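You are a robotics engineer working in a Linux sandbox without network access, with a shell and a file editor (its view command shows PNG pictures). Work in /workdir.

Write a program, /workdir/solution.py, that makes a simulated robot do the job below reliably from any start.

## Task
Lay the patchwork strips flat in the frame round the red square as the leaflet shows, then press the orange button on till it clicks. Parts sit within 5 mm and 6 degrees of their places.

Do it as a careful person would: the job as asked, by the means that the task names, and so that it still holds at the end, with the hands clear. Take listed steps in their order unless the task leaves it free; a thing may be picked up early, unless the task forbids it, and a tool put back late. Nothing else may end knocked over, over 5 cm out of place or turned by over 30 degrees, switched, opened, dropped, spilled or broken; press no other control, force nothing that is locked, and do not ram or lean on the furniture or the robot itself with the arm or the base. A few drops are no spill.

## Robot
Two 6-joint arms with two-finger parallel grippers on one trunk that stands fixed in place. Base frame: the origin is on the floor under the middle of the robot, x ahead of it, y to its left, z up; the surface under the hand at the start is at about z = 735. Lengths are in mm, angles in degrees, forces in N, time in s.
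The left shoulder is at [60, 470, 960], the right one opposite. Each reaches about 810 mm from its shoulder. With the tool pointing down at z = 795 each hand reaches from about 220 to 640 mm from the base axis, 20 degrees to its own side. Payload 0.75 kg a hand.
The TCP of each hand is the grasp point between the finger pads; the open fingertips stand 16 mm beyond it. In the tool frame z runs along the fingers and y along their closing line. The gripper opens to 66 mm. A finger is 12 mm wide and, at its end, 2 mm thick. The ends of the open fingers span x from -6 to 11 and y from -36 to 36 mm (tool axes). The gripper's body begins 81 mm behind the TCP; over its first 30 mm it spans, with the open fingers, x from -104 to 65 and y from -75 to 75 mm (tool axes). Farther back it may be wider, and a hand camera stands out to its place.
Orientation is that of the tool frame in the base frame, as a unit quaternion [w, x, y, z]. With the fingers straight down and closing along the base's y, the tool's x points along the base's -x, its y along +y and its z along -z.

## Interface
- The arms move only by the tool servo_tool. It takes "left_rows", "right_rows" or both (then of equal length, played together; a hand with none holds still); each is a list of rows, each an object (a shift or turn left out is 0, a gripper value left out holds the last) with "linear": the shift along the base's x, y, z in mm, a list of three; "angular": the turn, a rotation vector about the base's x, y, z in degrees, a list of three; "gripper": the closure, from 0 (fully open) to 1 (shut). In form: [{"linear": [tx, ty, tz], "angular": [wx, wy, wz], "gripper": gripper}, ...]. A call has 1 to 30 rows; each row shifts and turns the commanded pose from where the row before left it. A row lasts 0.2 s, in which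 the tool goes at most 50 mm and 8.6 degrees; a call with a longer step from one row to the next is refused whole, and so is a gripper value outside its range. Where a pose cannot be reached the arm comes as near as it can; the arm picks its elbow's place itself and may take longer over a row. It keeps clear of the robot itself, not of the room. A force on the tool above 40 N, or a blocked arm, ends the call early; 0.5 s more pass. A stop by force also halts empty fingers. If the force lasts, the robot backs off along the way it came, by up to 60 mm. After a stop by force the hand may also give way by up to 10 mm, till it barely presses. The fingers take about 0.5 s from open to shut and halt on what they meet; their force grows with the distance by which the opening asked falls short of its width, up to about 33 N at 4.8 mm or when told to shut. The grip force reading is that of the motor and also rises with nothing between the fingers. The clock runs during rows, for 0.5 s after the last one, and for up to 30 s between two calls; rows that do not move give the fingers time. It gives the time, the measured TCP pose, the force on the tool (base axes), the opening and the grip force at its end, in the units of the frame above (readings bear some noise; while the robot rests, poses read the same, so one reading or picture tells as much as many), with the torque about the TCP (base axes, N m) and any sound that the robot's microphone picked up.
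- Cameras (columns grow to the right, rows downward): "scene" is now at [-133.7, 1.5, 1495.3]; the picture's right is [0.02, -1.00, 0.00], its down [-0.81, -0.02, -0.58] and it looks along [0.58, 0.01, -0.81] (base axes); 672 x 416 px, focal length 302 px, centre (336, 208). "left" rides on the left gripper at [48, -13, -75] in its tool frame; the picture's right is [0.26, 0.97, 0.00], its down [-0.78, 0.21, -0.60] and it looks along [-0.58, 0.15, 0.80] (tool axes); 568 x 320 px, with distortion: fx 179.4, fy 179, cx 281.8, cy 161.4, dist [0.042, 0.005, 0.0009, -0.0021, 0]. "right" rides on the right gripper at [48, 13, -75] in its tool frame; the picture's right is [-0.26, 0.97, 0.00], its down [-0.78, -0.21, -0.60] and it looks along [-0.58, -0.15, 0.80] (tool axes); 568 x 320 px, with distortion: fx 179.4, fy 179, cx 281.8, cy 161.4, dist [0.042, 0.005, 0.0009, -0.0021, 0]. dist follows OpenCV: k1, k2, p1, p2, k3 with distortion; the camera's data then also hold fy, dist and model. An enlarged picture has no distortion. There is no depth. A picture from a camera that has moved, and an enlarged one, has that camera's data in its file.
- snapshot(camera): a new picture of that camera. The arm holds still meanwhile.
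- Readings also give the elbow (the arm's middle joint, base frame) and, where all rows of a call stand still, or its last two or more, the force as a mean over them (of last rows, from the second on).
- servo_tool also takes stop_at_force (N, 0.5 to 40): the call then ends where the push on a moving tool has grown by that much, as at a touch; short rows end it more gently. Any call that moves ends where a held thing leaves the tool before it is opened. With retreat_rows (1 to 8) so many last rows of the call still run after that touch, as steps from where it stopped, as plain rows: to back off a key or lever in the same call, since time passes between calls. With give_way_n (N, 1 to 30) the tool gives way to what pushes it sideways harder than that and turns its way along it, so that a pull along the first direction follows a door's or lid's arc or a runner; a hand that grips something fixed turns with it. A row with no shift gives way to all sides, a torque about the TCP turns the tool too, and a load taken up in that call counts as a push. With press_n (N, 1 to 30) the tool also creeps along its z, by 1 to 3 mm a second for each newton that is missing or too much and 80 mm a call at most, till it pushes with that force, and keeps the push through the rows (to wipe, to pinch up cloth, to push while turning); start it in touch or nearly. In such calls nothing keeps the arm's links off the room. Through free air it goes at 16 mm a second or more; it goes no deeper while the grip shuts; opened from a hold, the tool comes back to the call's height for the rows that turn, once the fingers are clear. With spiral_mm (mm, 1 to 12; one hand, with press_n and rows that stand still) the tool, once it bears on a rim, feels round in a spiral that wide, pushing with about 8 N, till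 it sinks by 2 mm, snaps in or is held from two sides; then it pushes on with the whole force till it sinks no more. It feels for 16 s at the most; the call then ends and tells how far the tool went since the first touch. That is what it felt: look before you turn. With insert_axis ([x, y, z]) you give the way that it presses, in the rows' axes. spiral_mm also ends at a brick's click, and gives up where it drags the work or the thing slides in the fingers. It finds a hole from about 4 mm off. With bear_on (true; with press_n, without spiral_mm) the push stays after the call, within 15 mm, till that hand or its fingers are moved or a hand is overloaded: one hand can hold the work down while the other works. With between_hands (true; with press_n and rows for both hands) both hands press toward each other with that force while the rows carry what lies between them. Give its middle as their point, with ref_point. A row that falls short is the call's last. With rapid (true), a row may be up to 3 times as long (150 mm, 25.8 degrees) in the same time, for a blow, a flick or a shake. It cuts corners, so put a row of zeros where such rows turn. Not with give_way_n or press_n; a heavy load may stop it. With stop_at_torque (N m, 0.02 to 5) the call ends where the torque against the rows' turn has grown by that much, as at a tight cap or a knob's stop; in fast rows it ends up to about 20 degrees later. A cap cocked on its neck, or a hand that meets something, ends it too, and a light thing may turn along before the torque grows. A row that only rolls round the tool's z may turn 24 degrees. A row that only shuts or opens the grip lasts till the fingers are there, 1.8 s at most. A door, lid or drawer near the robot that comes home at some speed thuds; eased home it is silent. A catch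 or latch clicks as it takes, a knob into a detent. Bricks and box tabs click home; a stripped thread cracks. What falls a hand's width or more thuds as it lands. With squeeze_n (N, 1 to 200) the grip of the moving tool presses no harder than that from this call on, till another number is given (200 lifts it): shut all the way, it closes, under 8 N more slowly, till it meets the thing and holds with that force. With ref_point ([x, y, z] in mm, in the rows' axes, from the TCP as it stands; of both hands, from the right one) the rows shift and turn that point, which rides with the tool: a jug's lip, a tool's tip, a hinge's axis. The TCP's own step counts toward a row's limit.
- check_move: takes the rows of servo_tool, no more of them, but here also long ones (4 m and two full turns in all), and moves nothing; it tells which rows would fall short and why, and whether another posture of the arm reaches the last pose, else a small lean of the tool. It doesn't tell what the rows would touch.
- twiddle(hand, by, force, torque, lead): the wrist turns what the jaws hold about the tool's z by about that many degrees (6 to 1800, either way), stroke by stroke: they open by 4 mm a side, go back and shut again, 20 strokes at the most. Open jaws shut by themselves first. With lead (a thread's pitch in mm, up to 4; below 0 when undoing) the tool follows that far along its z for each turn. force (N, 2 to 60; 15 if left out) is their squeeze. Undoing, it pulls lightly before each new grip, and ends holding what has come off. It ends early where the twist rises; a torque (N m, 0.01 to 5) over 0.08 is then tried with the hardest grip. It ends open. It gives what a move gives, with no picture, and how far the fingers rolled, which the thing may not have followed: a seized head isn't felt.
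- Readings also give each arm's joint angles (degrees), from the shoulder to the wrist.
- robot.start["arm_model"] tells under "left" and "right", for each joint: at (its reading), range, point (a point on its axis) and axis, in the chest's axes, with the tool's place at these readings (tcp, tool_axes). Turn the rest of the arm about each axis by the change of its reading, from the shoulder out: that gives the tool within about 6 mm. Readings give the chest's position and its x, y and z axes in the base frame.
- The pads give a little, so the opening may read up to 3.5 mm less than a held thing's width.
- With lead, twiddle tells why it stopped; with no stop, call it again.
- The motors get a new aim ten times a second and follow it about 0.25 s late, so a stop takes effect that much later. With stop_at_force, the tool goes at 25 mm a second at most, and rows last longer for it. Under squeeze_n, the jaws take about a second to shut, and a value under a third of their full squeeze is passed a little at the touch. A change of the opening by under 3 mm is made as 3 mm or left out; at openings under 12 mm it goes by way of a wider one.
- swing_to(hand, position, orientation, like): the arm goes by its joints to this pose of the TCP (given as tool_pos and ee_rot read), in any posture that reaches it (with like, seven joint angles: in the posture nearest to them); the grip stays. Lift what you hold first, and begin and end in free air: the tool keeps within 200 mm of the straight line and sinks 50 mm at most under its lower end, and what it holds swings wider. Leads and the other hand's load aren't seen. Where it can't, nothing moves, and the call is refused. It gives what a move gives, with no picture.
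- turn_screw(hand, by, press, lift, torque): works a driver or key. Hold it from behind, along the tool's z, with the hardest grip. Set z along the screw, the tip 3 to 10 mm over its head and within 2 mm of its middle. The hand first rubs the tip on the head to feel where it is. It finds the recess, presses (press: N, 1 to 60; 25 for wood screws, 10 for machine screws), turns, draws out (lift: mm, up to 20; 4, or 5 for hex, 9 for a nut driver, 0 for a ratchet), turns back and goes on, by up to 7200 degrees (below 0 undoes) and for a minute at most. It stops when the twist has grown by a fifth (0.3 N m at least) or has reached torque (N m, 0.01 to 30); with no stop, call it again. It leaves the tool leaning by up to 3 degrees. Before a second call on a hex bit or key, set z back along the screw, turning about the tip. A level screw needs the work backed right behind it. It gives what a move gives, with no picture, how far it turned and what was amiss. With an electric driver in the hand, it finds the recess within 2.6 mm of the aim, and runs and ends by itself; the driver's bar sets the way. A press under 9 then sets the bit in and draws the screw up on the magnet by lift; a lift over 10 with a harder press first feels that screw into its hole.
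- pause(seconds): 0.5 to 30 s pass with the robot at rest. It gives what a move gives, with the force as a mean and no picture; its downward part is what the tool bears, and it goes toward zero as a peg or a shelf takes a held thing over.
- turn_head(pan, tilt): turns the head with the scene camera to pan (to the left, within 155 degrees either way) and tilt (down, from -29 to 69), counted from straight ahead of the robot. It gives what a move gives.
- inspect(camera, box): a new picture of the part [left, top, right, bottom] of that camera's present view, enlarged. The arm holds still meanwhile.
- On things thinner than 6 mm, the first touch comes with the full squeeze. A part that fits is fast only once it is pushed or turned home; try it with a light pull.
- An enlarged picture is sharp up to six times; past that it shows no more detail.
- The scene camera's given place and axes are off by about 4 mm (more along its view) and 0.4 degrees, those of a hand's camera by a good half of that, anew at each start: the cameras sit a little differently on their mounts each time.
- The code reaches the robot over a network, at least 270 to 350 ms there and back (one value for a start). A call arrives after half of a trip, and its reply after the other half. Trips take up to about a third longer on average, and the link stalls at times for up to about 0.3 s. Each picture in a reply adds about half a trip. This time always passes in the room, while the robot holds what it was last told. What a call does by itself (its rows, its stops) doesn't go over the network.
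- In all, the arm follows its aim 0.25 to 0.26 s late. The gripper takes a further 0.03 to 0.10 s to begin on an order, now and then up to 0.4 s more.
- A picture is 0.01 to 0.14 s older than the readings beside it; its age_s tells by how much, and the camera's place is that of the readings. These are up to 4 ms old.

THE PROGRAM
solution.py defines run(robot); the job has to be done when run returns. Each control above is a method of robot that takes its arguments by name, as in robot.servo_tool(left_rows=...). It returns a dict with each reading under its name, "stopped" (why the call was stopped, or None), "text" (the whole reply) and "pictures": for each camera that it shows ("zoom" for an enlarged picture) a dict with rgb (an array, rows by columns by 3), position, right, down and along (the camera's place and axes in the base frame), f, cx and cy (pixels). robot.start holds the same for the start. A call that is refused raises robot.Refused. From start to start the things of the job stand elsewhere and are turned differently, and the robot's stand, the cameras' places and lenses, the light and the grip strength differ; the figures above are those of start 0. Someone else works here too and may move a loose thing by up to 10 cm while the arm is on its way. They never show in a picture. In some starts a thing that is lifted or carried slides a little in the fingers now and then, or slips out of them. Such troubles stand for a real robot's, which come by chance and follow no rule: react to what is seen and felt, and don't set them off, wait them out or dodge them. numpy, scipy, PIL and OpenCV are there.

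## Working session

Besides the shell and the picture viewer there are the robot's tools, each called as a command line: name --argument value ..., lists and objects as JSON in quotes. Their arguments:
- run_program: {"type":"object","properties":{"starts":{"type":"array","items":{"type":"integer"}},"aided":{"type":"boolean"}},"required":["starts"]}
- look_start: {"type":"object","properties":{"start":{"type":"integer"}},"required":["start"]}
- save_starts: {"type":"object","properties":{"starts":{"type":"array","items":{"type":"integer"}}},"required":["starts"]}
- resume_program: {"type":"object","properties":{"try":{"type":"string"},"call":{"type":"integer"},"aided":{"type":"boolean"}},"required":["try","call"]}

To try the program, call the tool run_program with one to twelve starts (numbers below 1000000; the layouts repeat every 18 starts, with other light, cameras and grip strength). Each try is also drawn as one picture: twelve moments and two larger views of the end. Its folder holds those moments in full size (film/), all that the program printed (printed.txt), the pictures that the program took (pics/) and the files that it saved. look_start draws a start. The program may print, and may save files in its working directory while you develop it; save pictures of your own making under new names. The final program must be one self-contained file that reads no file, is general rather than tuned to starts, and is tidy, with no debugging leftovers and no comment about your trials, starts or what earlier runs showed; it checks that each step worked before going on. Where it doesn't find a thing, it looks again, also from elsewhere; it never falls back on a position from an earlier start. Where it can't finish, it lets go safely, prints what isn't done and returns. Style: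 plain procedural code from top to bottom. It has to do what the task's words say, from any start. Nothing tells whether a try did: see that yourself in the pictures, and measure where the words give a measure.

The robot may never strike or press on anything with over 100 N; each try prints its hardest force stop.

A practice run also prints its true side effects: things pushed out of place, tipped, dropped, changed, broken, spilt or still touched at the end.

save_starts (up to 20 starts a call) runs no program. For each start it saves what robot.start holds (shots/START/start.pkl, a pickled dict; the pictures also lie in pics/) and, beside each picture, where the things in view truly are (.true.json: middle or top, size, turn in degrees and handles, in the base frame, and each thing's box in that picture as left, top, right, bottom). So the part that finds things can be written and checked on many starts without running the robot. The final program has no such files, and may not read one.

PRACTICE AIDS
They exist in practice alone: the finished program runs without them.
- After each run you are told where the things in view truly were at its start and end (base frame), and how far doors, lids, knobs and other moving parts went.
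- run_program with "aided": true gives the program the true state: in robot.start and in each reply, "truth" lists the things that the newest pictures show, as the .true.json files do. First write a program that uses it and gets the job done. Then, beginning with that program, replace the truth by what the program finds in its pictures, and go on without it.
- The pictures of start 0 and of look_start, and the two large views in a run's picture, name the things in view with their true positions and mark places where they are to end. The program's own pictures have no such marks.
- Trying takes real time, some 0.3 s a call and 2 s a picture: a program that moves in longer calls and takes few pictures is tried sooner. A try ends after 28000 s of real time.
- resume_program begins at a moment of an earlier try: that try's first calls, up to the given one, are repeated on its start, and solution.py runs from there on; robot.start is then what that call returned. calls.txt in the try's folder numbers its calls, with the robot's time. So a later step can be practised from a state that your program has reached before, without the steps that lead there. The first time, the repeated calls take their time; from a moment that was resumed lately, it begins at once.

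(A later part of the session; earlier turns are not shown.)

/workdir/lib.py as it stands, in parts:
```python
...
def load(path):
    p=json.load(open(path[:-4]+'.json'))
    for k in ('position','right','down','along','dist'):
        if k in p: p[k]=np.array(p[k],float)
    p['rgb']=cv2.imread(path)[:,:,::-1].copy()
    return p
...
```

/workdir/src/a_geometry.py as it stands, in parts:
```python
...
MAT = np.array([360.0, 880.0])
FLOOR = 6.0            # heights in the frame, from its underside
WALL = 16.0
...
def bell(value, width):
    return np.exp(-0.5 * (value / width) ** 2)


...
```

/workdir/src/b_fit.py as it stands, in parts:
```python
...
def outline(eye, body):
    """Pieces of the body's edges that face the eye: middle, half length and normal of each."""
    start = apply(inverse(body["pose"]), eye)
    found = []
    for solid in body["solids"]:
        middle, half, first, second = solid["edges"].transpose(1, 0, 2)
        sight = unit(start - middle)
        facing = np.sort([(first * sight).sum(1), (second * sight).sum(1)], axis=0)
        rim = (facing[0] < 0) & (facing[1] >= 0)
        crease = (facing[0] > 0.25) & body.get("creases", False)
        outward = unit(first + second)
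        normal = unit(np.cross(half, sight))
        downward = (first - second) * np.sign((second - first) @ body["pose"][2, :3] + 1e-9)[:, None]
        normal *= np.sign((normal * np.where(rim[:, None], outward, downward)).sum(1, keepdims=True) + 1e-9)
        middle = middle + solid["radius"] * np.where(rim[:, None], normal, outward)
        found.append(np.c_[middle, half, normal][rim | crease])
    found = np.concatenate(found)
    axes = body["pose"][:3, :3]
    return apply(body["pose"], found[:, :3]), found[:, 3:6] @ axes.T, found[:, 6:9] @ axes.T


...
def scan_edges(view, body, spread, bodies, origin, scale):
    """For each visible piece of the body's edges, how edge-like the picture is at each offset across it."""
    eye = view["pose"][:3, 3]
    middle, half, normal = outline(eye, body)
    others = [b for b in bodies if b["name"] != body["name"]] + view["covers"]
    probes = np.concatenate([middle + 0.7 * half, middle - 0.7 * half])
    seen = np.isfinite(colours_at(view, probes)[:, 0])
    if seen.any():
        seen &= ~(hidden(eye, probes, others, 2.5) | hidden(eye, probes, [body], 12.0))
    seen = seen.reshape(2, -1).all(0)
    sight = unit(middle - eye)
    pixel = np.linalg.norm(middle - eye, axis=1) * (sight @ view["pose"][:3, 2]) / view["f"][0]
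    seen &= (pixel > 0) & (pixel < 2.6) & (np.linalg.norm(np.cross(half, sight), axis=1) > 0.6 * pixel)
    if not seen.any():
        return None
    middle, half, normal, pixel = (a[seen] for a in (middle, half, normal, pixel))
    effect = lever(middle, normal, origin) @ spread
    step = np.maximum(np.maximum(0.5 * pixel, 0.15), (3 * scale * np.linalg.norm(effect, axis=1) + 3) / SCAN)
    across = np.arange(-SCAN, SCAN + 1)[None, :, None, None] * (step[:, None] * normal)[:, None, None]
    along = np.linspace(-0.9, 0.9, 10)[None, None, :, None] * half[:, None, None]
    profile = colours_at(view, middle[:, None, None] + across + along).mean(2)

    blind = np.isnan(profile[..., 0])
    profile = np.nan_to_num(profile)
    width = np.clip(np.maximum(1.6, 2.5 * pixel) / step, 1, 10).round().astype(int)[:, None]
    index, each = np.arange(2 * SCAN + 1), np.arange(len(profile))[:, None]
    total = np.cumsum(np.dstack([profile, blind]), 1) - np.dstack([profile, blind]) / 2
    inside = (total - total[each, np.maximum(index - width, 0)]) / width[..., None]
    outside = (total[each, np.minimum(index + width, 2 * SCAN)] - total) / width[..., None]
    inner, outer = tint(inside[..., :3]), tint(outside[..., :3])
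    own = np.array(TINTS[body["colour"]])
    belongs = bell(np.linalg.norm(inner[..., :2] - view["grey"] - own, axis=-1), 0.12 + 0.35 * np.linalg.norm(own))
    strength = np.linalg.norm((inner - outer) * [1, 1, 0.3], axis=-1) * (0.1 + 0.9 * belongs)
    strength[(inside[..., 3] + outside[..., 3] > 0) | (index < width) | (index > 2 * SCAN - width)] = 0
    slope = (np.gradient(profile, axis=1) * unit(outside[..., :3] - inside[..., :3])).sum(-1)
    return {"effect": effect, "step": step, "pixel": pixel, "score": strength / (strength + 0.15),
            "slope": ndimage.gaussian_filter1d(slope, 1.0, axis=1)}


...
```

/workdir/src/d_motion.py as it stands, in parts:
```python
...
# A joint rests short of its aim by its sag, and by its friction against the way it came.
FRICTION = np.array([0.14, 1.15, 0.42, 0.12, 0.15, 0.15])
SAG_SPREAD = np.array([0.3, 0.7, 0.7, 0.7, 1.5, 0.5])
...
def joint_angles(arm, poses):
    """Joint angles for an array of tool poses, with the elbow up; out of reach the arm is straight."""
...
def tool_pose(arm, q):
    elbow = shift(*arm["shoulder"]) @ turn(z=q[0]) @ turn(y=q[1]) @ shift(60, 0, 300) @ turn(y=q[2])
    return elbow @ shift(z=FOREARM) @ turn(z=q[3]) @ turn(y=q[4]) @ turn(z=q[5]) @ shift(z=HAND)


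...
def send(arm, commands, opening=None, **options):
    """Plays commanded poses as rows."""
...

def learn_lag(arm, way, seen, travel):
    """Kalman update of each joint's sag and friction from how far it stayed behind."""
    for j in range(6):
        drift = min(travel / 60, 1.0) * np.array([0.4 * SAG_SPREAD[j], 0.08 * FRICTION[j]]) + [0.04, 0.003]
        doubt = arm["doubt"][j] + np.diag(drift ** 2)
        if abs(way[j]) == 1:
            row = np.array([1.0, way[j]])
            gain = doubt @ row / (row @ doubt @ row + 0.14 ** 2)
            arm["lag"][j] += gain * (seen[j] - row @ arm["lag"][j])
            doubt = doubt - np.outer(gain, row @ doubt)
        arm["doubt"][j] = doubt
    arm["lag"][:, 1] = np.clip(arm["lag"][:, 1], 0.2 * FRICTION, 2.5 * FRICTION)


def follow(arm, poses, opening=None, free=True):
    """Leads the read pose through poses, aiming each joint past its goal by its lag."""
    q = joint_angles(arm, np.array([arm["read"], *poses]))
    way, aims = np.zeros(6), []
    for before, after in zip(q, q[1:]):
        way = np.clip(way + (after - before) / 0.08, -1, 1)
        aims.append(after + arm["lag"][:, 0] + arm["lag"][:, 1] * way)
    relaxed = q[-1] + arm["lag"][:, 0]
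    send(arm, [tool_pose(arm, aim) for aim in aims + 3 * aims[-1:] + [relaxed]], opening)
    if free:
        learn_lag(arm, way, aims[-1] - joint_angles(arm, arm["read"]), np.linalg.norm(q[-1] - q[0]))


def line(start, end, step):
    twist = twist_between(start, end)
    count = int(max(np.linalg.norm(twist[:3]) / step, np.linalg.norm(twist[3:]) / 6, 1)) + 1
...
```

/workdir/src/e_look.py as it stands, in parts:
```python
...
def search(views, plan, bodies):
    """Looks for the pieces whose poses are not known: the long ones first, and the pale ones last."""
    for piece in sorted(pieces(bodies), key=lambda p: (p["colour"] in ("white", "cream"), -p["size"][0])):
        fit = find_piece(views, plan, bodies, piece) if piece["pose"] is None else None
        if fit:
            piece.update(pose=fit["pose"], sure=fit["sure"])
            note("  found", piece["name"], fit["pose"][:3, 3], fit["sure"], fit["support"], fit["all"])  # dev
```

```bash
cd /workdir && cat src/g_hands.py exp/e6.py build.py devhead.py devtail.py
```

```text
# ---------------------------------------------------------------- handling the pieces

CARRY_Z = MAT_Z + PIN_TOP + 15    # the underside of what is carried


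def lowest_point(arm, tool):
    """The height of the fingers' ends, or of the underside of what they hold."""
    points = corners_of(arm["held"], arm["grip"]) if arm["held"] else finger_points(arm["opening"], [0])
    return apply(tool, points)[..., 2].min()


def raised(arm, tool, least=0.0):
    """The tool pose lifted to where it can travel, and by least at any rate."""
    return shift(z=max(CARRY_Z - lowest_point(arm, tool), least)) @ tool


def holds_something(arm):
    return arm["held"] is not None and arm["opening"] > 8


def take_up(job, piece, plan):
    arm, bodies = plan["arm"], job["bodies"]
    was_flat = piece["sure"]
    travel(job, arm, raised(arm, resting(piece) @ plan["take"], 35), opening_for(piece) + 14)
    look_at_lying(job, arm, piece, 2.0)
    if quarter_roll(bodies, piece) != plan["roll"] or was_flat and not piece["sure"]:
        raise Setback(f"the {piece['name']} lies otherwise than it seemed")
    go_straight(arm, shift(z=19) @ resting(piece) @ plan["take"], within=3, opening=opening_for(piece))
    look_at_lying(job, arm, piece, 0.7)
    go_straight(arm, resting(piece) @ plan["take"], step=5, within=1.5 if plan["base"] is bodies["frame"] else 2.5)
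    piece["handled"] = True
    set_fingers(arm, 0)

    # The fingers centre the piece and square it up; only its place and pitch between them stay as they were.
    grip = inverse(true_pose(arm)) @ resting(piece)
    along, across = unit(grip[:3, 0] * [1, 0, 1]), np.sign(grip[1, 1]) * Y
    grip[:3] = np.c_[along, across, np.cross(along, across), grip[:3, 3] * [1, 0, 1]]
    arm.update(held=piece, grip=grip @ turn(x=plan["roll"]), taken_at=true_pose(arm))
    note("  shut", arm["opening"], "depth", corners_of(piece, piece["pose"])[:, 2].max() - apply(true_pose(arm), finger_points(20, [0]))[..., 2].min())  # dev
    piece["sure"] = False
    go_straight(arm, raised(arm, true_pose(arm), 20), step=9)
    if not holds_something(arm):
        raise Setback(f"the {piece['name']} is not in the fingers")


def tool_for(arm, plan, offset):
    """The tool pose that brings the held piece to its end, shifted by offset."""
    return shift(*offset) @ plan["base"]["pose"] @ plan["end"] @ inverse(arm["grip"])


def carry(job, plan, offset):
    arm = plan["arm"]
    travel(job, arm, raised(arm, tool_for(arm, plan, offset), 20))
    if not holds_something(arm):
        raise Setback(f"the {arm['held']['name']} slipped out")
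    look_at_held(job, arm, 2.0)


def release(arm, gap=10.0):
    piece = arm["held"]
    piece["pose"] = true_pose(arm) @ arm["grip"]
    arm["held"] = None
    set_fingers(arm, arm["opening"] + gap)


def set_aside(job, piece, plan):
    """Sets the held piece down on a free spot; a strip that lay on its side is let go so that it falls flat."""
    arm = plan["arm"]
    carry(job, plan, 0 * Z)
    go_straight(arm, tool_for(arm, plan, 10 * Z))
    go_straight(arm, tool_for(arm, plan, 1.5 * Z), step=4, free=False)
    release(arm)
    if plan["roll"]:
        back = -unit(true_pose(arm)[:3, 2] * [1, 1, 0])
        go_straight(arm, shift(*20 * back + Z) @ true_pose(arm), step=5, free=False)


def sticking_out(bodies, piece):
    """How far the strips laid so far reach into this strip's place."""
    local = inverse(place_of(bodies, piece))
    reach = [apply(local, corners_of(other, other["pose"]))[:, 1].max() + WIDTH / 2
             for other in pieces(bodies) if other["number"] < piece["number"] and near_place(bodies, other)]
    return max(reach + [0])


def lay_strip(job, piece, plan):
    """Lowers the held strip a little outside its place, slides it up against the others and lets it go."""
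    arm, bodies = plan["arm"], job["bodies"]
    last_ring = piece["ring"] == len(RINGS)
    outward = place_of(bodies, piece)[:3, 1]
    beside = (sticking_out(bodies, piece) + (2.5 if last_ring else 4.0)) * outward
    # An end that lies against the frame's wall is kept a little away from it.
    lengthwise = (inverse(place_of(bodies, piece)) @ bodies["frame"]["pose"])[0, 3] / 10
    ease = 1.0 * last_ring * lengthwise * place_of(bodies, piece)[:3, 0]
    carry(job, plan, beside)
    go_straight(arm, tool_for(arm, plan, beside + ease + (THICK + 4) * Z), within=2.0)
    look_at_held(job, arm, 0.7)
    fingers = apply(tool_for(arm, plan, 0 * Z), finger_points(WIDTH, [0]))[..., 2].min()
    height = np.clip(MAT_Z + FLOOR + THICK + 1.5 - fingers, 5, 11)
    note("  height", height, "out", sticking_out(bodies, piece))  # dev
    go_straight(arm, tool_for(arm, plan, beside + ease + (12.5 if last_ring else height) * Z), step=4, within=1.5)
    go_straight(arm, tool_for(arm, plan, -2.0 * outward + ease + height * Z), step=2, free=False)
    release(arm)
    piece["pose"] = place_of(bodies, piece)


def over_pin(job, plan, height):
    """Brings the held piece over the pin, so many millimetres above its place."""
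    arm = plan["arm"]
    carry(job, plan, 0 * Z)
    go_straight(arm, tool_for(arm, plan, (height + 3) * Z), within=2.0)
    look_at_held(job, arm, 0.7)
    go_straight(arm, tool_for(arm, plan, height * Z), within=1.2)


def thread_square(job, piece, plan):
    """Lowers the held square onto the pin, feeling round for it if the hole is a little off."""
    arm = plan["arm"]
    over_pin(job, plan, PIN_TOP - FLOOR + 2)
    for x, y in ((0, 0), (3, 0), (0, 3), (-3, 0), (0, -3), (4, 2), (-2, 4), (-4, -2), (2, -4)):
        go_straight(arm, tool_for(arm, plan, [x, y, 13]), step=3, free=False)
        if true_pose(arm)[2, 3] - tool_for(arm, plan, 0 * Z)[2, 3] < 17:
            go_straight(arm, tool_for(arm, plan, 2 * Z), step=4, free=False)
            release(arm)
            piece["pose"] = place_of(job["bodies"], piece)
            return
    raise Setback("the red square does not go onto the pin")


def withdraw(job, arm):
    go_straight(arm, raised(arm, true_pose(arm), 5), step=10)
    travel(job, arm, parking_pose(arm))


def look_after(job, arm, piece):
    """Lifts the open hand off a piece and looks how it has come to lie."""
    go_straight(arm, raised(arm, true_pose(arm), 15), step=8)
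    set_fingers(arm, 55)
    piece["sure"] = True
    look_at_lying(job, arm, piece, 0.7)


def move_piece(job, piece, frame_pose, keep_clear):
    plan = plan_move(job, piece, frame_pose, keep_clear)
    arm = plan["arm"]
    take_up(job, piece, plan)
    if plan["base"] is job["bodies"]["mat"]:
        set_aside(job, piece, plan)
    elif piece["ring"] == 0:
        thread_square(job, piece, plan)
        look_after(job, arm, piece)
    elif piece["turns"] == 2:
        lay_strip(job, piece, plan)
        look_after(job, arm, piece)
    else:
        press_button(job, piece, plan)
    withdraw(job, arm)


def best_stance(job, stances, opening, obstacles):
    """The arm and the row of tool poses, out of many such rows, that are least awkward."""
    leans = np.degrees(np.arccos(-stances[:, 0, 2, 2].clip(-1, 1)))
    costs = np.array([pose_cost(arm, stances, opening, obstacles).max(1) + 0.5 * (leans / 25) ** 2
                      for arm in job["arms"]])
    if np.isinf(costs.min()):
        raise Setback("out of reach")
    a, k = np.unravel_index(costs.argmin(), costs.shape)
    return job["arms"][a], stances[k]


def slide_frame(job, distance):
    """Draws the frame nearer, or pushes it away, by its near wall with two spread fingers."""
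    bodies, frame = job["bodies"], job["bodies"]["frame"]
    way = np.sign(distance)
    wall, height = (-OUTER, 7.0) if way > 0 else (-INNER, FLOOR + 3.0)
    stances = []
    for lean in range(0, 43, 6):
        pose = turn(y=-lean) @ DOWN
        fingers = apply(pose, finger_points(WIDEST, np.linspace(0, 0.4, 15))).reshape(-1, 3)
        lift = height - fingers[:, 2].min()
        front = way * (way * fingers[fingers[:, 2] + lift < WALL - 2, 0]).max()
        stances.append([shift(wall - front + x, 0, lift) @ pose for x in (-5 * way, distance)])
    arm, (start, end) = best_stance(job, frame["pose"] @ np.array(stances), WIDEST, [bodies["mat"]])
    start = inverse(frame["pose"]) @ start
    note("SLIDE", distance, arm["name"], as_numbers(end))  # dev
    travel(job, arm, raised(arm, frame["pose"] @ start), WIDEST)
    locate_hand(job, arm, 2.0)
    go_straight(arm, shift(z=16) @ frame["pose"] @ start, within=2.5)
    locate_hand(job, arm, 0.7)
    start = frame["pose"] @ start
    go_straight(arm, start, step=5, within=2.0)
    errors = error_near(arm, arm["read"])
    for pose in line(start, end, 30):
        follow(arm, line(arm["read"], moved(pose, -errors), 6))
        note("      miss", twist_between(moved(pose, -errors), arm["read"]), arm["force"])  # dev
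    arm["sightings"].append((arm["read"], errors))
    go_straight(arm, shift(*-4 * way * frame["pose"][:3, 0] + 2 * Z) @ true_pose(arm), step=2)
    move_frame(job, frame["pose"] @ shift(distance))
    withdraw(job, arm)

def run(robot):
    job={"robot":robot,"bodies":make_bodies(),"arms":[make_arm(robot,"left",1),make_arm(robot,"right",-1)]}
    bodies=job["bodies"]
    for arm in job["arms"]: follow(arm,line(arm["read"],parking_pose(arm),40))
    first_look(job); look_round(job)
    zoom(job,bodies["orange button"]["pose"][:3,3],6); print(dev_truth(bodies["orange button"]))
    for arm in job["arms"]: calibrate(job,arm); withdraw(job,arm)
    frame=bodies["frame"]
    for k in range(4):
        goal=frame_goal(bodies); L=lane(frame["pose"],goal)
        way=[p for p in pieces(bodies) if clearance(corners_of(p,p["pose"]),[L]).min()<6]
        if not way: break
        move_piece(job,way[0],goal,[L]); look_round(job)
    slide_frame(job,(inverse(frame["pose"])@goal)[0,3]); look_round(job)
    for p in pieces(bodies)[:3]:
        move_piece(job,p,frame["pose"],[]); look_round(job)
import sys,glob,re
files=sorted(glob.glob('src/[a-z]_*.py'))
s='\n'.join(open(f).read() for f in files)
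if 'final' in sys.argv: s=''.join(l for l in s.splitlines(True) if not l.rstrip().endswith('# dev'))
else:
    for a in sys.argv[1:]: s+='\n'+open(a).read()
    s+=open('devhead.py').read()+open('devtail.py').read()
open('solution.py','w').write(s); compile(s,'solution.py','exec'); print(len(s.splitlines()),'lines')


# ---- dev helpers
def dev_truth(body):
    for t in BOT.truth or []:
        w=t['name'].split()[0]
        if (body['name']=='frame' and w=='patchwork') or ('size' in body and w==body['colour'] and (w in('red','orange') or abs(max(t['size'])-body['size'][0])<3)): return t
DEV={'off':np.zeros(3)}
def dev_err(body,pose):
    t=dev_truth(body)
    if t is None: return ''
    per=360/body.get('turns',4)
    return 'ERR %s yaw %.1f tilt %.0f/%s'%(pose[:3,3]-t['centre']-DEV['off'],(yaw_of(pose)-t['yaw']+per/2)%per-per/2,np.degrees(np.arccos(min(1,pose[2,2]))),t['tilt'])
def dev_draw(view,bodies,k=1.5):
    im=cv2.resize((255*(view['rgb']/255)**.7).astype(np.uint8),None,fx=k,fy=k,interpolation=cv2.INTER_CUBIC)
    eye=view['pose'][:3,3]
    for b in bodies:
        if b['name']=='leaflet': continue
        m,h,n=outline(eye,b)
        ok=~hidden(eye,m,[o for o in bodies if o is not b]+[c for c in view['covers'] if c['name']!=b['name']],2.5)
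        A=(project(view,m-h*.4)+.5)*k-.5; B=(project(view,m+h*.4)+.5)*k-.5
        for a,c in zip(A[ok],B[ok]):
            if abs(a).max()<4000 and abs(c).max()<4000: cv2.line(im,tuple((a*16).astype(int)),tuple((c*16).astype(int)),(255,0,255) if b.get('mark') else (0,255,255),1,cv2.LINE_AA,4)
    return im[:,:,::-1]
def dev_look(job,arm,piece,tool,near,far,fits,best,n):
    T=best['trusts']; f=lambda l:'%.2f/%d'%(support(l),sum(map(len,l)))
    note('    look',twist_between(tool,best['tool']),'marks',f(T[:n-1]),'fing',f(T[n-1:n]),*(['piece',f(T[-2:-1]),f(T[-1:]),'g',best['guess'],[round(float(x['support']),2) for x in fits],twist_between(piece['pose'] if not arm['held'] else best['tool']@arm['grip'],best['pose']),dev_err(piece,best['pose'])] if piece else []))
    ch=best['tool']@inverse(tool); B=located(job['bodies'],but=piece)+([dict(piece,pose=best['pose'],mark=1)] if piece else [])+[fingertips(arm,best['tool'])]
    cv=lambda v:[dict(c,pose=ch@c['pose']) for c in v['covers']]
    cv2.imwrite('look%04d.jpg'%BOT.n,np.hstack([dev_draw(dict(near,pose=ch@near['pose'],covers=cv(near)),B,1.3),dev_draw(dict(far,covers=cv(far)),B,1)[:416]]) if far['rgb'].shape[0]>=416 else np.hstack([dev_draw(dict(near,pose=ch@near['pose'],covers=cv(near)),B,1.3)[:far['rgb'].shape[0]],dev_draw(dict(far,covers=cv(far)),B,1)]))
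def dev_round(job,close):
    B=job['bodies']; t=dev_truth(B['frame']); out=[]
    if t: DEV['off']=np.r_[B['frame']['pose'][:2,3]-t['centre'][:2],0]
    for p in pieces(B):
        if near_place(B,p):
            d=(inverse(B['frame']['pose'])@p['pose'])[:3,3]-p['place'][:3,3]; per=360/p['turns']
            y=(yaw_of(p['pose'])-yaw_of(place_of(B,p))+per/2)%per-per/2; q=dev_truth(p)
            out.append('%s%d(%.1f %.1f %.1fd%s)'%(p['colour'][:2],p['size'][0],d[0],d[1],y,'' if p['sure'] else ' UP'))
            if q and t:
                e=apply(turn(z=-yaw_of(B['frame']['pose'])),np.array(q['centre'])-[*t['centre'][:2],MAT_Z])-p['place'][:3,3]
                if np.abs(e-d).max()>1.4: out[-1]+='!%s'%e
    note('ROUND frame',B['frame']['pose'][:2,3],yaw_of(B['frame']['pose']),' '.join(out))
    cv2.imwrite('round%04d.jpg'%BOT.n,dev_draw(close,located(B)))


# ---- dev only
import pickle as _pickle, time as _time
LOG=[]; _run=run; _OUT=open('notes.txt','w'); _T0=_time.time()
np.set_printoptions(precision=1,suppress=True,linewidth=200)
class _Proxy:
    def __init__(s,r): s._r=r; s.start=r.start; s.Refused=r.Refused; s.n=0; s.truth=r.start.get('truth'); s.last=r.start
    def __getattr__(s,name):
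        def call(**kw):
            out=getattr(s._r,name)(**kw); s.n+=1
            if out.get('pictures') and 'truth' in out: s.truth=out['truth']
            if 'left_tool_pos' in out: s.last=out
            LOG.append(dict(n=s.n,name=name,kw=kw,out={k:v for k,v in out.items() if k!='pictures'}))
            if out.get('stopped'): note('STOPPED',out['stopped'])
            return out
        return call
def note(*a):
    print(BOT.n,*[round(float(x),2) if isinstance(x,(float,np.floating)) else x for x in a],file=_OUT,flush=True)
def run(robot):
    global BOT
    BOT=_Proxy(robot)
    try: _run(BOT)
    finally:
        _pickle.dump(LOG,open('log.pkl','wb')); print('calls',BOT.n,'real',round(_time.time()-_T0),'cpu',round(_time.process_time()))
```

```bash
cd /workdir; ls runs; cat runs/010_start0/notes.txt | cut -c1-220 | tail -130
```

```text
002_start1
003_start0
004_start0
004_start1
004_start2
004_start3
004_start4
004_start5
004_start6
004_start7
004_start8
005_start2
006_start2
006_start9
007_start10
007_start11
007_start12
007_start13
007_start14
007_start15
007_start16
007_start17
007_start9
008_start0
008_start3
009_start0
010_start0
87       miss [ 0.3 -2.4  5.4 -0.4 -0.4 -0.1]
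88       miss [ 0.5 -2.4  5.4 -0.7 -0.3  0. ]
89       miss [ 0.4 -2.4  5.4 -0.5 -0.3  0.2]
90   shut 23.4 depth 6.55
91       miss [ -2.1   2.5 -16.3   1.1   0.8   0. ]
91     travel 36 0.0
95     look [ 1.2  1.3 -2.8  0.4 -0.7 -0.4] marks 0.39/51 fing 0.00/6 piece 0.89/10 0.18/1 g 1 [0.6, 0.88] [ 0.9 -0.3  4.3  0.   1.1  0. ] 
96       miss [-2.3  2.4 -5.6  0.7  1.  -0.4]
97       miss [-0.2  0.6 -2.2 -0.   0.1  0.1]
99       miss [ 0.9 -2.7 -1.  -0.1 -0.1 -0. ]
99     travel 25 0.0
103     frame [ 0.1 -0.1 -0. ] 0.7
103   found green 200 mm strip [432.6 198.5 749. ] True 0.91 [np.float64(1.32)]
103   found orange button [349.  151.6 748. ] True 0.82 [np.float64(1.11)]
103 ROUND frame [507.3  -9.8] -0.15 
103 SLIDE -92.31 right [320.7  -9.3 767.3  -0.1 -12.    0. ]
103     travel 19 0.0
106     frame [-0.4  0.3  0. ] 0.79
106     look [ 1.3  1.3  0.7 -0.1 -0.4 -0.6] marks 0.79/113 fing 0.82/7
107       miss [-3.3  0.7 -2.2 -0.  -0.1  0.2]
108       miss [-1.9  1.   0.1 -0.  -0.   0.2]
110     frame [-0.  0.  0.] 0.78
110     look [-0.3  0.1 -0.  -0.   0.  -0. ] marks 0.80/103 fing 0.70/6
111       miss [ 0.6  0.1  1.4 -0.   0.1 -0. ]
112       miss [ 8.7 -2.9  1.2  0.1 -0.8 -0.4] [7.  4.3 2.3]
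113       miss [ 7.  -0.   1.5  0.4 -0.7 -0.8] [4.5 0.3 0.2]
114       miss [ 4.7 -0.2  3.2  0.2 -0.4 -0.5] [5.2 1.  1. ]
115       miss [ 1.5 -0.1  2.9  0.2 -0.5 -0.2] [4.6 1.2 2. ]
116       miss [-4.4  1.2 -0.5 -0.2  0.5  0.1]
117       miss [-5.8  0.9 -8.  -0.8  0.7  0.5]
117     travel 18 0.0
121     frame [0.7 0.5 0.1] 0.79
121 ROUND frame [415.4  -8.8] -0.03 
121 PLAN red square right frame cost -0.03 direct -0.03 grip [4.6 0.  7. ] slant 0 roll 0 [415.4  -8.8]
121     travel 15 0.0
124     look [ 0.9 -0.7 -0.2  0.   0.1  0.2] marks 0.79/149 fing 0.86/17 piece 0.94/22 0.96/15 g 1 [0.85, 0.95] [ 0.7 -0.3 -0.7  1.2 -2.2 -0.1] ERR [-0.2  0.1 -0.7] yaw 0.5 tilt 2/0
125       miss [-1.6  0.9 -1.6  0.4  0.   0.3]
127     look [-0.1  0.4  0.2 -0.1  0.1  0.1] marks 0.82/110 fing 0.88/16 piece 0.82/23 0.93/14 g 1 [0.79, 0.86] [ 0.1  0.  -0.8  2.1 -2.2  0.3] ERR [-0.2  0.2 -0.8] yaw 0.8 tilt 3/0
128       miss [-1.9 -0.7 -0.6 -0.2  0.2  0.3]
129       miss [-0.7 -0.6 -0.7  0.   0.1  0. ]
130   shut 38.6 depth 12.08
131       miss [ 0.5  0.  -1.4 -0.1  0.2  0.1]
131     travel 21 0.0
134     frame [-0.1  0.  -0. ] 0.77
134     look [ 1.1  0.4 -1.5 -0.5  0.4 -0.6] marks 0.75/158 fing 0.93/9 piece 0.63/20 0.75/9 g 0 [0.67, 0.65] [ 0.1 -0.4 -0.5 -0.  -0.  -0. ] ERR [ 0.4  0.  -1.9] yaw 0.9 tilt 3/3
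135       miss [-1.8  0.6 -4.3 -0.3  0.1 -0.3]
136       miss [-0.3  2.1  2.5  0.3 -0.5 -0.3]
137       miss [ 0.5  0.1 -0.5 -0.   0.  -0.2]
139     frame [-0.  0.  0.] 0.76
139     look [-0.1 -0.  -0.6 -0.1  0.1  0.1] marks 0.74/134 fing 0.91/9 piece 0.61/20 0.90/11 g 0 [0.71, 0.72] [ 0.1 -0.3 -0.2  0.1  0.  -0.1] ERR [ 0.5 -0.3 -2. ] yaw 0.9 tilt 0/1
140       miss [-2.3 -0.1 -3.7 -0.6  0.3  0.2]
141       miss [-1.7  0.  -4.1 -0.4  0.1  0.2]
142       miss [-0.3  1.  -0.9  0.1 -0.1  0.2]
143       miss [ 1.5  0.6  6.9  0.2 -0.2 -0.1]
144       miss [-0.5  1.7  7.   0.3 -0.3 -0. ]
145       miss [ 2.6 -0.9  6.8 -0.  -0.2 -0.4]
146       miss [ 3.1  0.   4.8  0.3 -0.6 -0.2]
147       miss [ 0.   1.8  5.8  0.1 -0.1 -0.1]
148       miss [-1.8 -0.5  6.2 -0.2  0.2  0.1]
149       miss [ 4.5 -1.5  7.1 -0.  -0.2 -0.4]
150       miss [ 3.7  1.4  5.3  0.4 -0.6 -0.3]
151       miss [-0.8  3.6  3.4  0.3  0.1  0.2]
152       miss [ 1.2  0.1  4.2  0.1 -0.2 -0.3]
154       miss [ 0.1 -0.4 -1.1 -0.2  0.1  0. ]
157     frame [ 0.   0.3 -0. ] 0.78
157     look [-0.5  0.1  0.2 -0.  -0.   0. ] marks 0.75/170 fing 0.90/9 piece 0.79/23 0.87/20 g 1 [0.71, 0.83] [ 1.2 -0.1 -0.3 -0.1 -4.3 -0.9] ERR [ 1.1  0.2 -1.3] yaw 0.0 tilt 4/0
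158       miss [-0.   0.3 -1.6 -0.1 -0.1 -0.1]
158     travel 19 0.0
162     frame [0.1 0.  0. ] 0.79
162 ROUND frame [415.4  -8.4] -0.04 re40(0.2 0.0 -0.8d)
162 PLAN yellow 40 mm strip right frame cost 0.02 direct 0.02 grip [ 6.1  0.  14. ] slant 0 roll 0 [445.4  -8.4]
162     travel 14 0.0
165     look [ 1.6  1.2  1.5 -0.1 -0.1  0.5] marks 0.85/83 fing 0.41/12 piece 0.86/18 0.77/16 g 0 [0.82, 0.82] [ 0.1  0.   0.   0.   0.  -0.5] ERR [-1.4 -0.5  0. ] yaw -0.4 tilt 0/0
166       miss [ 0.3  1.7 -1.6  0.2  0.1  0.3]
168     look [-0.1 -0.  -0.2  0.1 -0.  -0.2] marks 0.88/62 fing 0.51/3 piece 0.84/15 0.77/16 g 0 [0.8, 0.85] [ 0.1 -0.2  0.   0.   0.  -0.4] ERR [-1.3 -0.7  0. ] yaw -0.8 tilt 0/0
169       miss [ 0.2  2.1 -0.3  0.3  0.   0.3]
170       miss [-0.3  2.7  0.   0.  -0.2  0.2]
171       miss [-1.8  2.1 -0.4  0.   0.1 -0.1]
172       miss [-0.1 -0.   0.3 -0.1 -0.  -0.1]
173   shut 18.4 depth 6.7
174       miss [ 1.1 -0.4 -1.8 -0.1  0.2  0. ]
174     travel 26 0.0
177     frame [ 0.  0. -0.] 0.79
177     look [ 0.4 -0.6 -1.6 -0.2  0.5 -0.2] marks 0.77/48 fing 0.64/19 piece 0.90/8 0.84/12 g 0 [0.87, 0.9] [-0.3 -0.6 -0.9  0.   0.1  0. ] ERR [ 1.4 -0.6 -1.3] yaw -0.4 tilt 2/2
178       miss [-2.4 -0.  -2.2 -0.5 -0.1 -0.6]
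179       miss [-0.8  0.4  0.9 -0.2 -0.   0. ]
181     frame [-0.  0. -0.] 0.78
181     look [-0.5 -0.2 -0.7  0.1  0.2  0. ] marks 0.72/39 fing 0.61/20 piece 0.94/8 0.84/12 g 0 [0.88, 0.89] [-0.1 -0.  -0.3  0.1  0.1  0. ] ERR [ 0.7 -0.9 -1.8] yaw 0.1 tilt 0/1
181   height 6.94 out 0.51
182       miss [-0.7 -0.   3.9  0.1 -0.2 -0.2]
183       miss [-0.6  0.7  2.1  0.2 -0.3  0.1]
184       miss [-1.3 -0.1  0.5 -0.1 -0.1  0. ]
185       miss [ 1.9 -0.3 -2.   0.2 -0.2 -0.6]
187       miss [-1.7 -1.1 -5.8 -0.6  0.6  0.2]
190     frame [-0.6 -0.2 -0. ] 0.77
190     look [-0.3  0.5  0.8 -0.2 -0.2  0.2] marks 0.75/113 fing 0.69/19 piece 0.92/16 0.66/5 g 0 [0.86, 0.82] [ 3.2 -0.3  0.   0.   0.  -1.5] ERR [ 0.5 -0.5 -1. ] yaw 0.4 tilt 0/0
191       miss [ 0.2  0.6 -0.5  0.   0.1  0.1]
191     travel 19 0.0
195     frame [ 0.2 -0.   0.1] 0.73
195 ROUND frame [414.9  -8.6] 0.05 re40(-0.3 -0.5 -1.2d) ye40(2.7 -0.5 -1.8d)
195 PLAN pink 60 mm strip right frame cost -0.03 direct -0.03 grip [4.6 0.  7. ] slant 0 roll 0 [424.9 -38.6]
195     travel 14 0.0
198     look [ 0.9 -0.5  0.   0.5 -0.1  0.3] marks 0.75/104 fing 0.71/15 piece 0.96/22 0.86/10 g 0 [0.93, 0.93] [0.3 0.2 0.  0.  0.  0.3] ERR [-1.8  0.1  0. ] yaw 0.0 tilt 0/0
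199       miss [ 0.8  1.3 -0.4  0.2  0.4  0.5]
201     look [-0.3  0.6 -0.4  0.1 -0.1  0.1] marks 0.79/83 fing 0.00/0 piece 0.96/22 0.82/8 g 0 [0.92, 0.93] [ 0.1 -0.1  0.   0.   0.  -0.3] ERR [-1.7 -0.1  0. ] yaw -0.3 tilt 0/0
202       miss [2.6 2.1 0.6 0.3 0.  0. ]
203       miss [ 2.1  1.  -0.6  0.1 -0.2  0. ]
204       miss [1.  0.1 0.2 0.1 0.  0.1]
205   shut 18.4 depth 6.61
206       miss [ 1.6  0.3 -3.9 -0.2  0.1  0.2]
206     travel 15 0.0
209     frame [-0.2  0.1 -0.1] 0.76
209     look [ 1.1  0.3  0.9  0.2 -0.6 -0.4] marks 0.78/108 fing 0.00/0 piece 0.83/12 0.00/0 g 0 [0.83, 0.8] [ 0.1 -0.  -0.1  0.1  0.   0. ] ERR [-0.6  0.  -0.7] yaw 0.2 tilt 1/1
210       miss [-1.5 -0.2 -4.3 -0.4 -0.1 -0.3]
211       miss [-1.6 -0.4 -3.2 -0.4  0.2  0.3]
212       miss [-0.5 -1.  -0.7 -0.3 -0.  -0.2]
214     frame [-0. -0. -0.] 0.76
214     look [-0.4  0.1 -0.3  0.1  0.1  0.1] marks 0.76/77 fing 0.00/0 piece 0.98/12 0.00/0 g 0 [0.98, 0.94] [-0.1  0.  -0.1  0.  -0.   0. ] ERR [-0.1  0.4 -1.2] yaw -0.1 tilt 0/0
214   height 7.91 out 0.93
215       miss [ 0.2  0.5  5.8  0.4 -0.2 -0.1]
216       miss [-1.1 -1.7  0.3 -0.2  0.   0.4]
217       miss [-0.3 -1.1  0.5 -0.1  0.   0. ]
218       miss [-0.7 -0.8 -0.4 -0.1  0.   0. ]
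220       miss [-1.4 -1.3 -4.1 -0.3  0.3 -0.1]
223     frame [-0.  0.  0.] 0.77
223     look [ 0.3 -0.5  0.1  0.1  0.  -0.1] marks 0.76/70 fing 0.65/15 piece 0.93/22 0.00/0 g 0 [0.93, 0.95] [-0.7  0.8  0.   0.   0.  -0.4] ERR [-0.9 -0.2 -1. ] yaw -0.4 tilt 0/0
224       miss [ 1.1  2.   4.7  0.6 -0.4 -0.1]
224     travel 24 0.0
228     frame [ 0.2 -0.   0.1] 0.74
228 ROUND frame [414.9  -8.5] 0.05 re40(-0.2 -0.1 -0.2d) ye40(-0.7 0.4 -1.6d)![3. 1. 1.] pi60(-0.8 0.5 -0.2d)
```

View /workdir/start0/pics/000_scene.png

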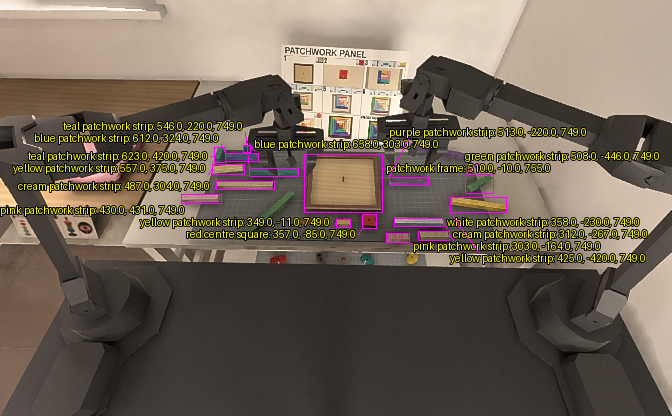

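```bash
cd /workdir && python3 -c "
import cv2,numpy as np,glob
a=cv2.imread('runs/010_start0/round0228.jpg'); b=cv2.imread('runs/010_start0/round0195.jpg'); print(a.shape)
h,w=a.shape[:2]
c=lambda a:cv2.resize(a[h//2-130:h//2+90,w//2-130:w//2+170],None,fx=2,fy=2,interpolation=cv2.INTER_CUBIC)
l=cv2.imread('runs/010_start0/look0223.jpg'); l=cv2.resize(l,(1200,int(l.shape[0]*1200/l.shape[1])))
cv2.imwrite('pics/tmp.png',np.vstack([np.hstack([c(b),c(a)]),l]))"
```

```text
(624, 1008, 3)
```

View /workdir/pics/tmp.png

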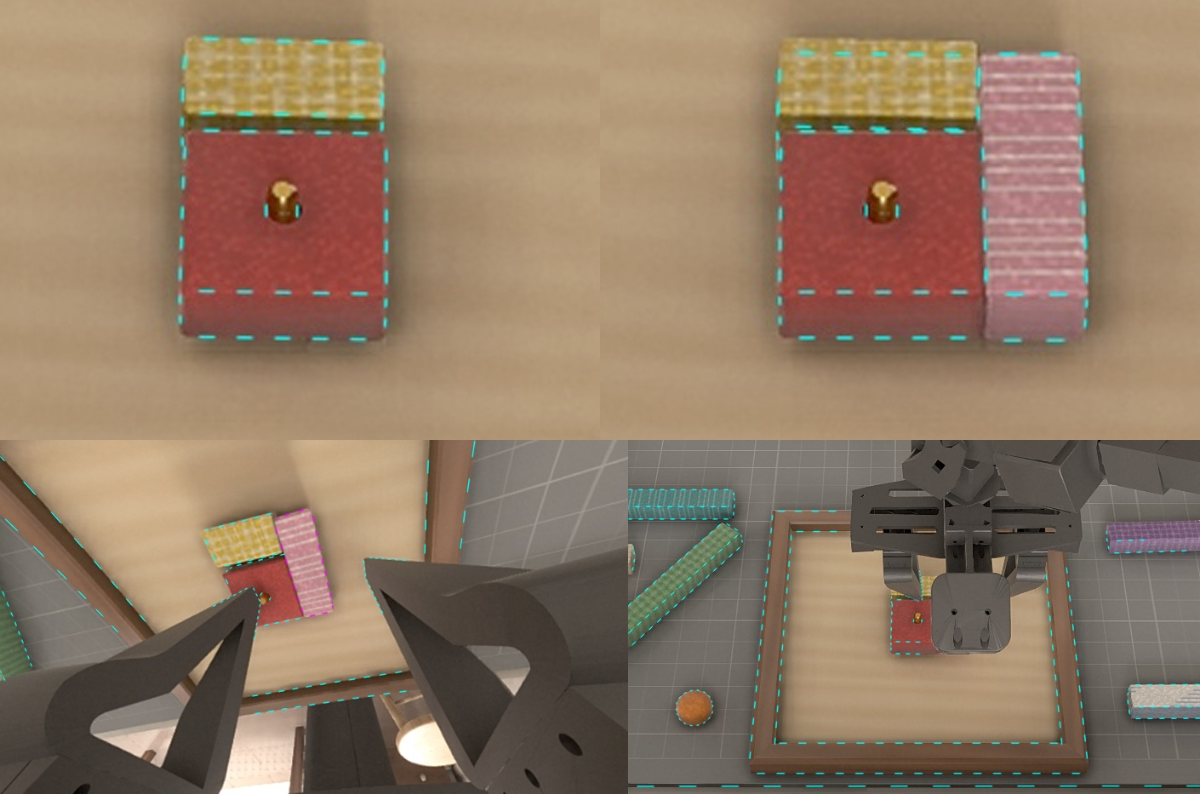

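```bash
cd /workdir && cat > ed.py <<'EOF'
def sub(f,old,new):
    s=open(f).read(); assert s.count(old)==1,(f,s.count(old),old); open(f,'w').write(s.replace(old,new))
def func(f,name,new):
    import re
    s=open(f).read(); m=re.search(r'^def %s\(.*?(?=^\S|\Z)'%name,s[0:].replace('\ndef %s('%name,'\ndef %s('%name),re.S|re.M) if 0 else None
    i=s.index('def %s('%name); m=re.search(r'\n\n\n(?=\S)|\n\n(?=# ---)',s[i:]); j=i+m.start() if m else len(s.rstrip('\n'))
    new=new.strip('\n')
    open(f,'w').write(s[:i]+new+s[j:] if new else s[:i].rstrip('\n')+s[j:])
EOF
python3 - <<'EOF'
from ed import *
A,B,C,D,E,F,G=['src/'+n+'.py' for n in 'a_geometry b_fit c_survey d_motion e_look f_plan g_hands'.split()]
sub(A,'FLOOR = 6.0 ','FLOOR = 7.0 ')
sub(B,'''middle, half length and normal of each."""''','''middle, half length, normal, and whether a crease."""''')
sub(B,'np.c_[middle, half, normal][rim | crease]','np.c_[middle, half, normal, crease][rim | crease]')
sub(B,'found[:, 6:9] @ axes.T\n','found[:, 6:9] @ axes.T, found[:, 9] > 0\n')
sub(B,'middle, half, normal = outline(eye, body)','middle, half, normal, crease = outline(eye, body)')
sub(B,'middle, half, normal, pixel = (a[seen] for a in (middle, half, normal, pixel))','middle, half, normal, crease, pixel = (a[seen] for a in (middle, half, normal, crease, pixel))')
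sub(B,'''    belongs = bell(np.linalg.norm(inner[..., :2] - view["grey"] - own, axis=-1), 0.12 + 0.35 * np.linalg.norm(own))
''','''    apart = np.linalg.norm(np.array([inner, outer])[..., :2] - view["grey"] - own, axis=-1)
    belongs = bell(np.maximum(apart[0], apart[1] * crease[:, None]), 0.12 + 0.35 * np.linalg.norm(own))
''')
sub('devhead.py','m,h,n=outline(eye,b)','m,h,n,_=outline(eye,b)')
sub(D,'[0.14, 1.15, 0.42,','[0.14, 1.25, 0.42,')
func(D,'learn_lag','''
def learn_lag(arm, way, seen, gone, travel):
    """Kalman update of each joint's sag and friction from how far it stayed behind."""
    for j in range(6):
        drift = min(travel / 60, 1.0) * np.array([0.4 * SAG_SPREAD[j], 0.08 * FRICTION[j]]) + [0.08, 0.004]
        doubt = arm["doubt"][j] + np.diag(drift ** 2)
        row = np.array([1.0, way[j]])
        gain = doubt @ row / (row @ doubt @ row + 0.14 ** 2)
        if abs(way[j]) == 1:
            arm["lag"][j] += gain * (seen[j] - row @ arm["lag"][j])
        # A joint that has hardly gone anywhere may have stuck, and its lag may be greater than it seems.
        arm["doubt"][j] = doubt - np.outer(gain, row @ doubt) * (abs(way[j]) == 1 and gone[j] > 0.15)
    arm["lag"][:, 1] = np.clip(arm["lag"][:, 1], 0.3 * FRICTION, 2.5 * FRICTION)
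''')
func(D,'follow','''
def follow(arm, poses, opening=None, free=True):
    """Leads the read pose through poses, aiming each joint past its goal by its lag."""
    q = joint_angles(arm, np.array([arm["read"], *poses]))
    way, turned_at, aims = np.zeros(6), q[0], []
    for before, after in zip(q, q[1:]):
        turned_at = np.where(way * (after - before) < 0, before, turned_at)
        way = np.clip(way + (after - before) / 0.08, -1, 1)
        aims.append(after + arm["lag"][:, 0] + arm["lag"][:, 1] * way)
    relaxed = q[-1] + arm["lag"][:, 0]
    send(arm, [tool_pose(arm, aim) for aim in aims + 3 * aims[-1:] + [relaxed]], opening)
    if free:
        reached = joint_angles(arm, arm["read"])
        learn_lag(arm, way, aims[-1] - reached, way * (reached - turned_at), np.linalg.norm(q[-1] - q[0]))
''')
EOF
grep -n "ground_height\|flat_pose" src/*.py; python3 - <<'EOF'
import pickle
L=pickle.load(open('/workdir/runs/010_start0/log.pkl','rb'))
print(L[185]['out']['text'][:1500]); print(L[185]['out'].keys())
EOF
```

```text
src/c_survey.py:132:def ground_height(bodies, point):
src/c_survey.py:163:    level = on_level(views[0], level, ground_height(bodies, pose[:3, 3]) + thick / 2)
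src/e_look.py:129:def flat_pose(bodies, piece, pose):
src/e_look.py:131:    return shift(x, y, ground_height(bodies, pose[:3, 3]) + piece["size"][2] / 2) @ turn(z=yaw_of(pose))
src/e_look.py:136:    flat = flat_pose(bodies, piece, piece["pose"])
src/e_look.py:147:        found = [(flat_pose(bodies, piece, pose), flat_spread(2, 0.5 + 100 / length), 0.06), (pose, loose, 0)]
src/e_look.py:157:        piece["pose"] = flat_pose(bodies, piece, piece["pose"])
clock: 379.4
left_tool_pos: [228.1, 492.1, 1069.7]
left_ee_rot: [0.021, 0.004, 1.0, -0.003]
left_contact_force: [0.0, 0.5, -0.3]
left_mean force: [-0.02, 0.04, -0.02]
left_moment: [0.01, 0.0, -0.01]
left_opening: 33.3
left_gripper_force: 0.1
left_joint angles: [-8.4, -37.7, 0.0, 120.9, 0.7, 94.5, -8.8]
left_elbow: [-75.1, 450.0, 1234.0]
right_tool_pos: [447.3, -18.9, 782.8]
right_ee_rot: [-0.1, 0.709, 0.692, 0.093]
right_contact_force: [-0.9, -1.4, -1.8]
right_mean force: [-0.14, -0.98, -1.0]
right_moment: [0.17, -0.12, -0.1]
right_opening: 28.5
right_gripper_force: 0.0
right_joint angles: [45.6, 54.0, 0.0, 58.2, 13.4, 57.3, 130.8]
right_elbow: [253.9, -271.9, 1088.0]
right joints allow a turn about the tool's z of: [40.0, -300.0]
chest position: [-0.1, 0.0, 959.9]
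chest axes: [[1.0, 0.0, 0.0], [0.0, 1.0, 0.0], [0.0, 0.0, 1.0]]
head pan, tilt: [0.0, 50.1]
dict_keys(['stopped', 'text', 'clock', 'left_tool_pos', 'left_ee_rot', 'left_contact_force', 'left_mean force', 'left_moment', 'left_opening', 'left_gripper_force', 'left_joint angles', 'left_elbow', 'right_tool_pos', 'right_ee_rot', 'right_contact_force', 'right_mean force', 'right_moment', 'right_opening', 'right_gripper_force', 'right_joint angles', 'right_elbow', "right joints allow a turn about the tool's z of", 'chest position', 'chest axes', 'head pan, tilt', 'truth'])
```

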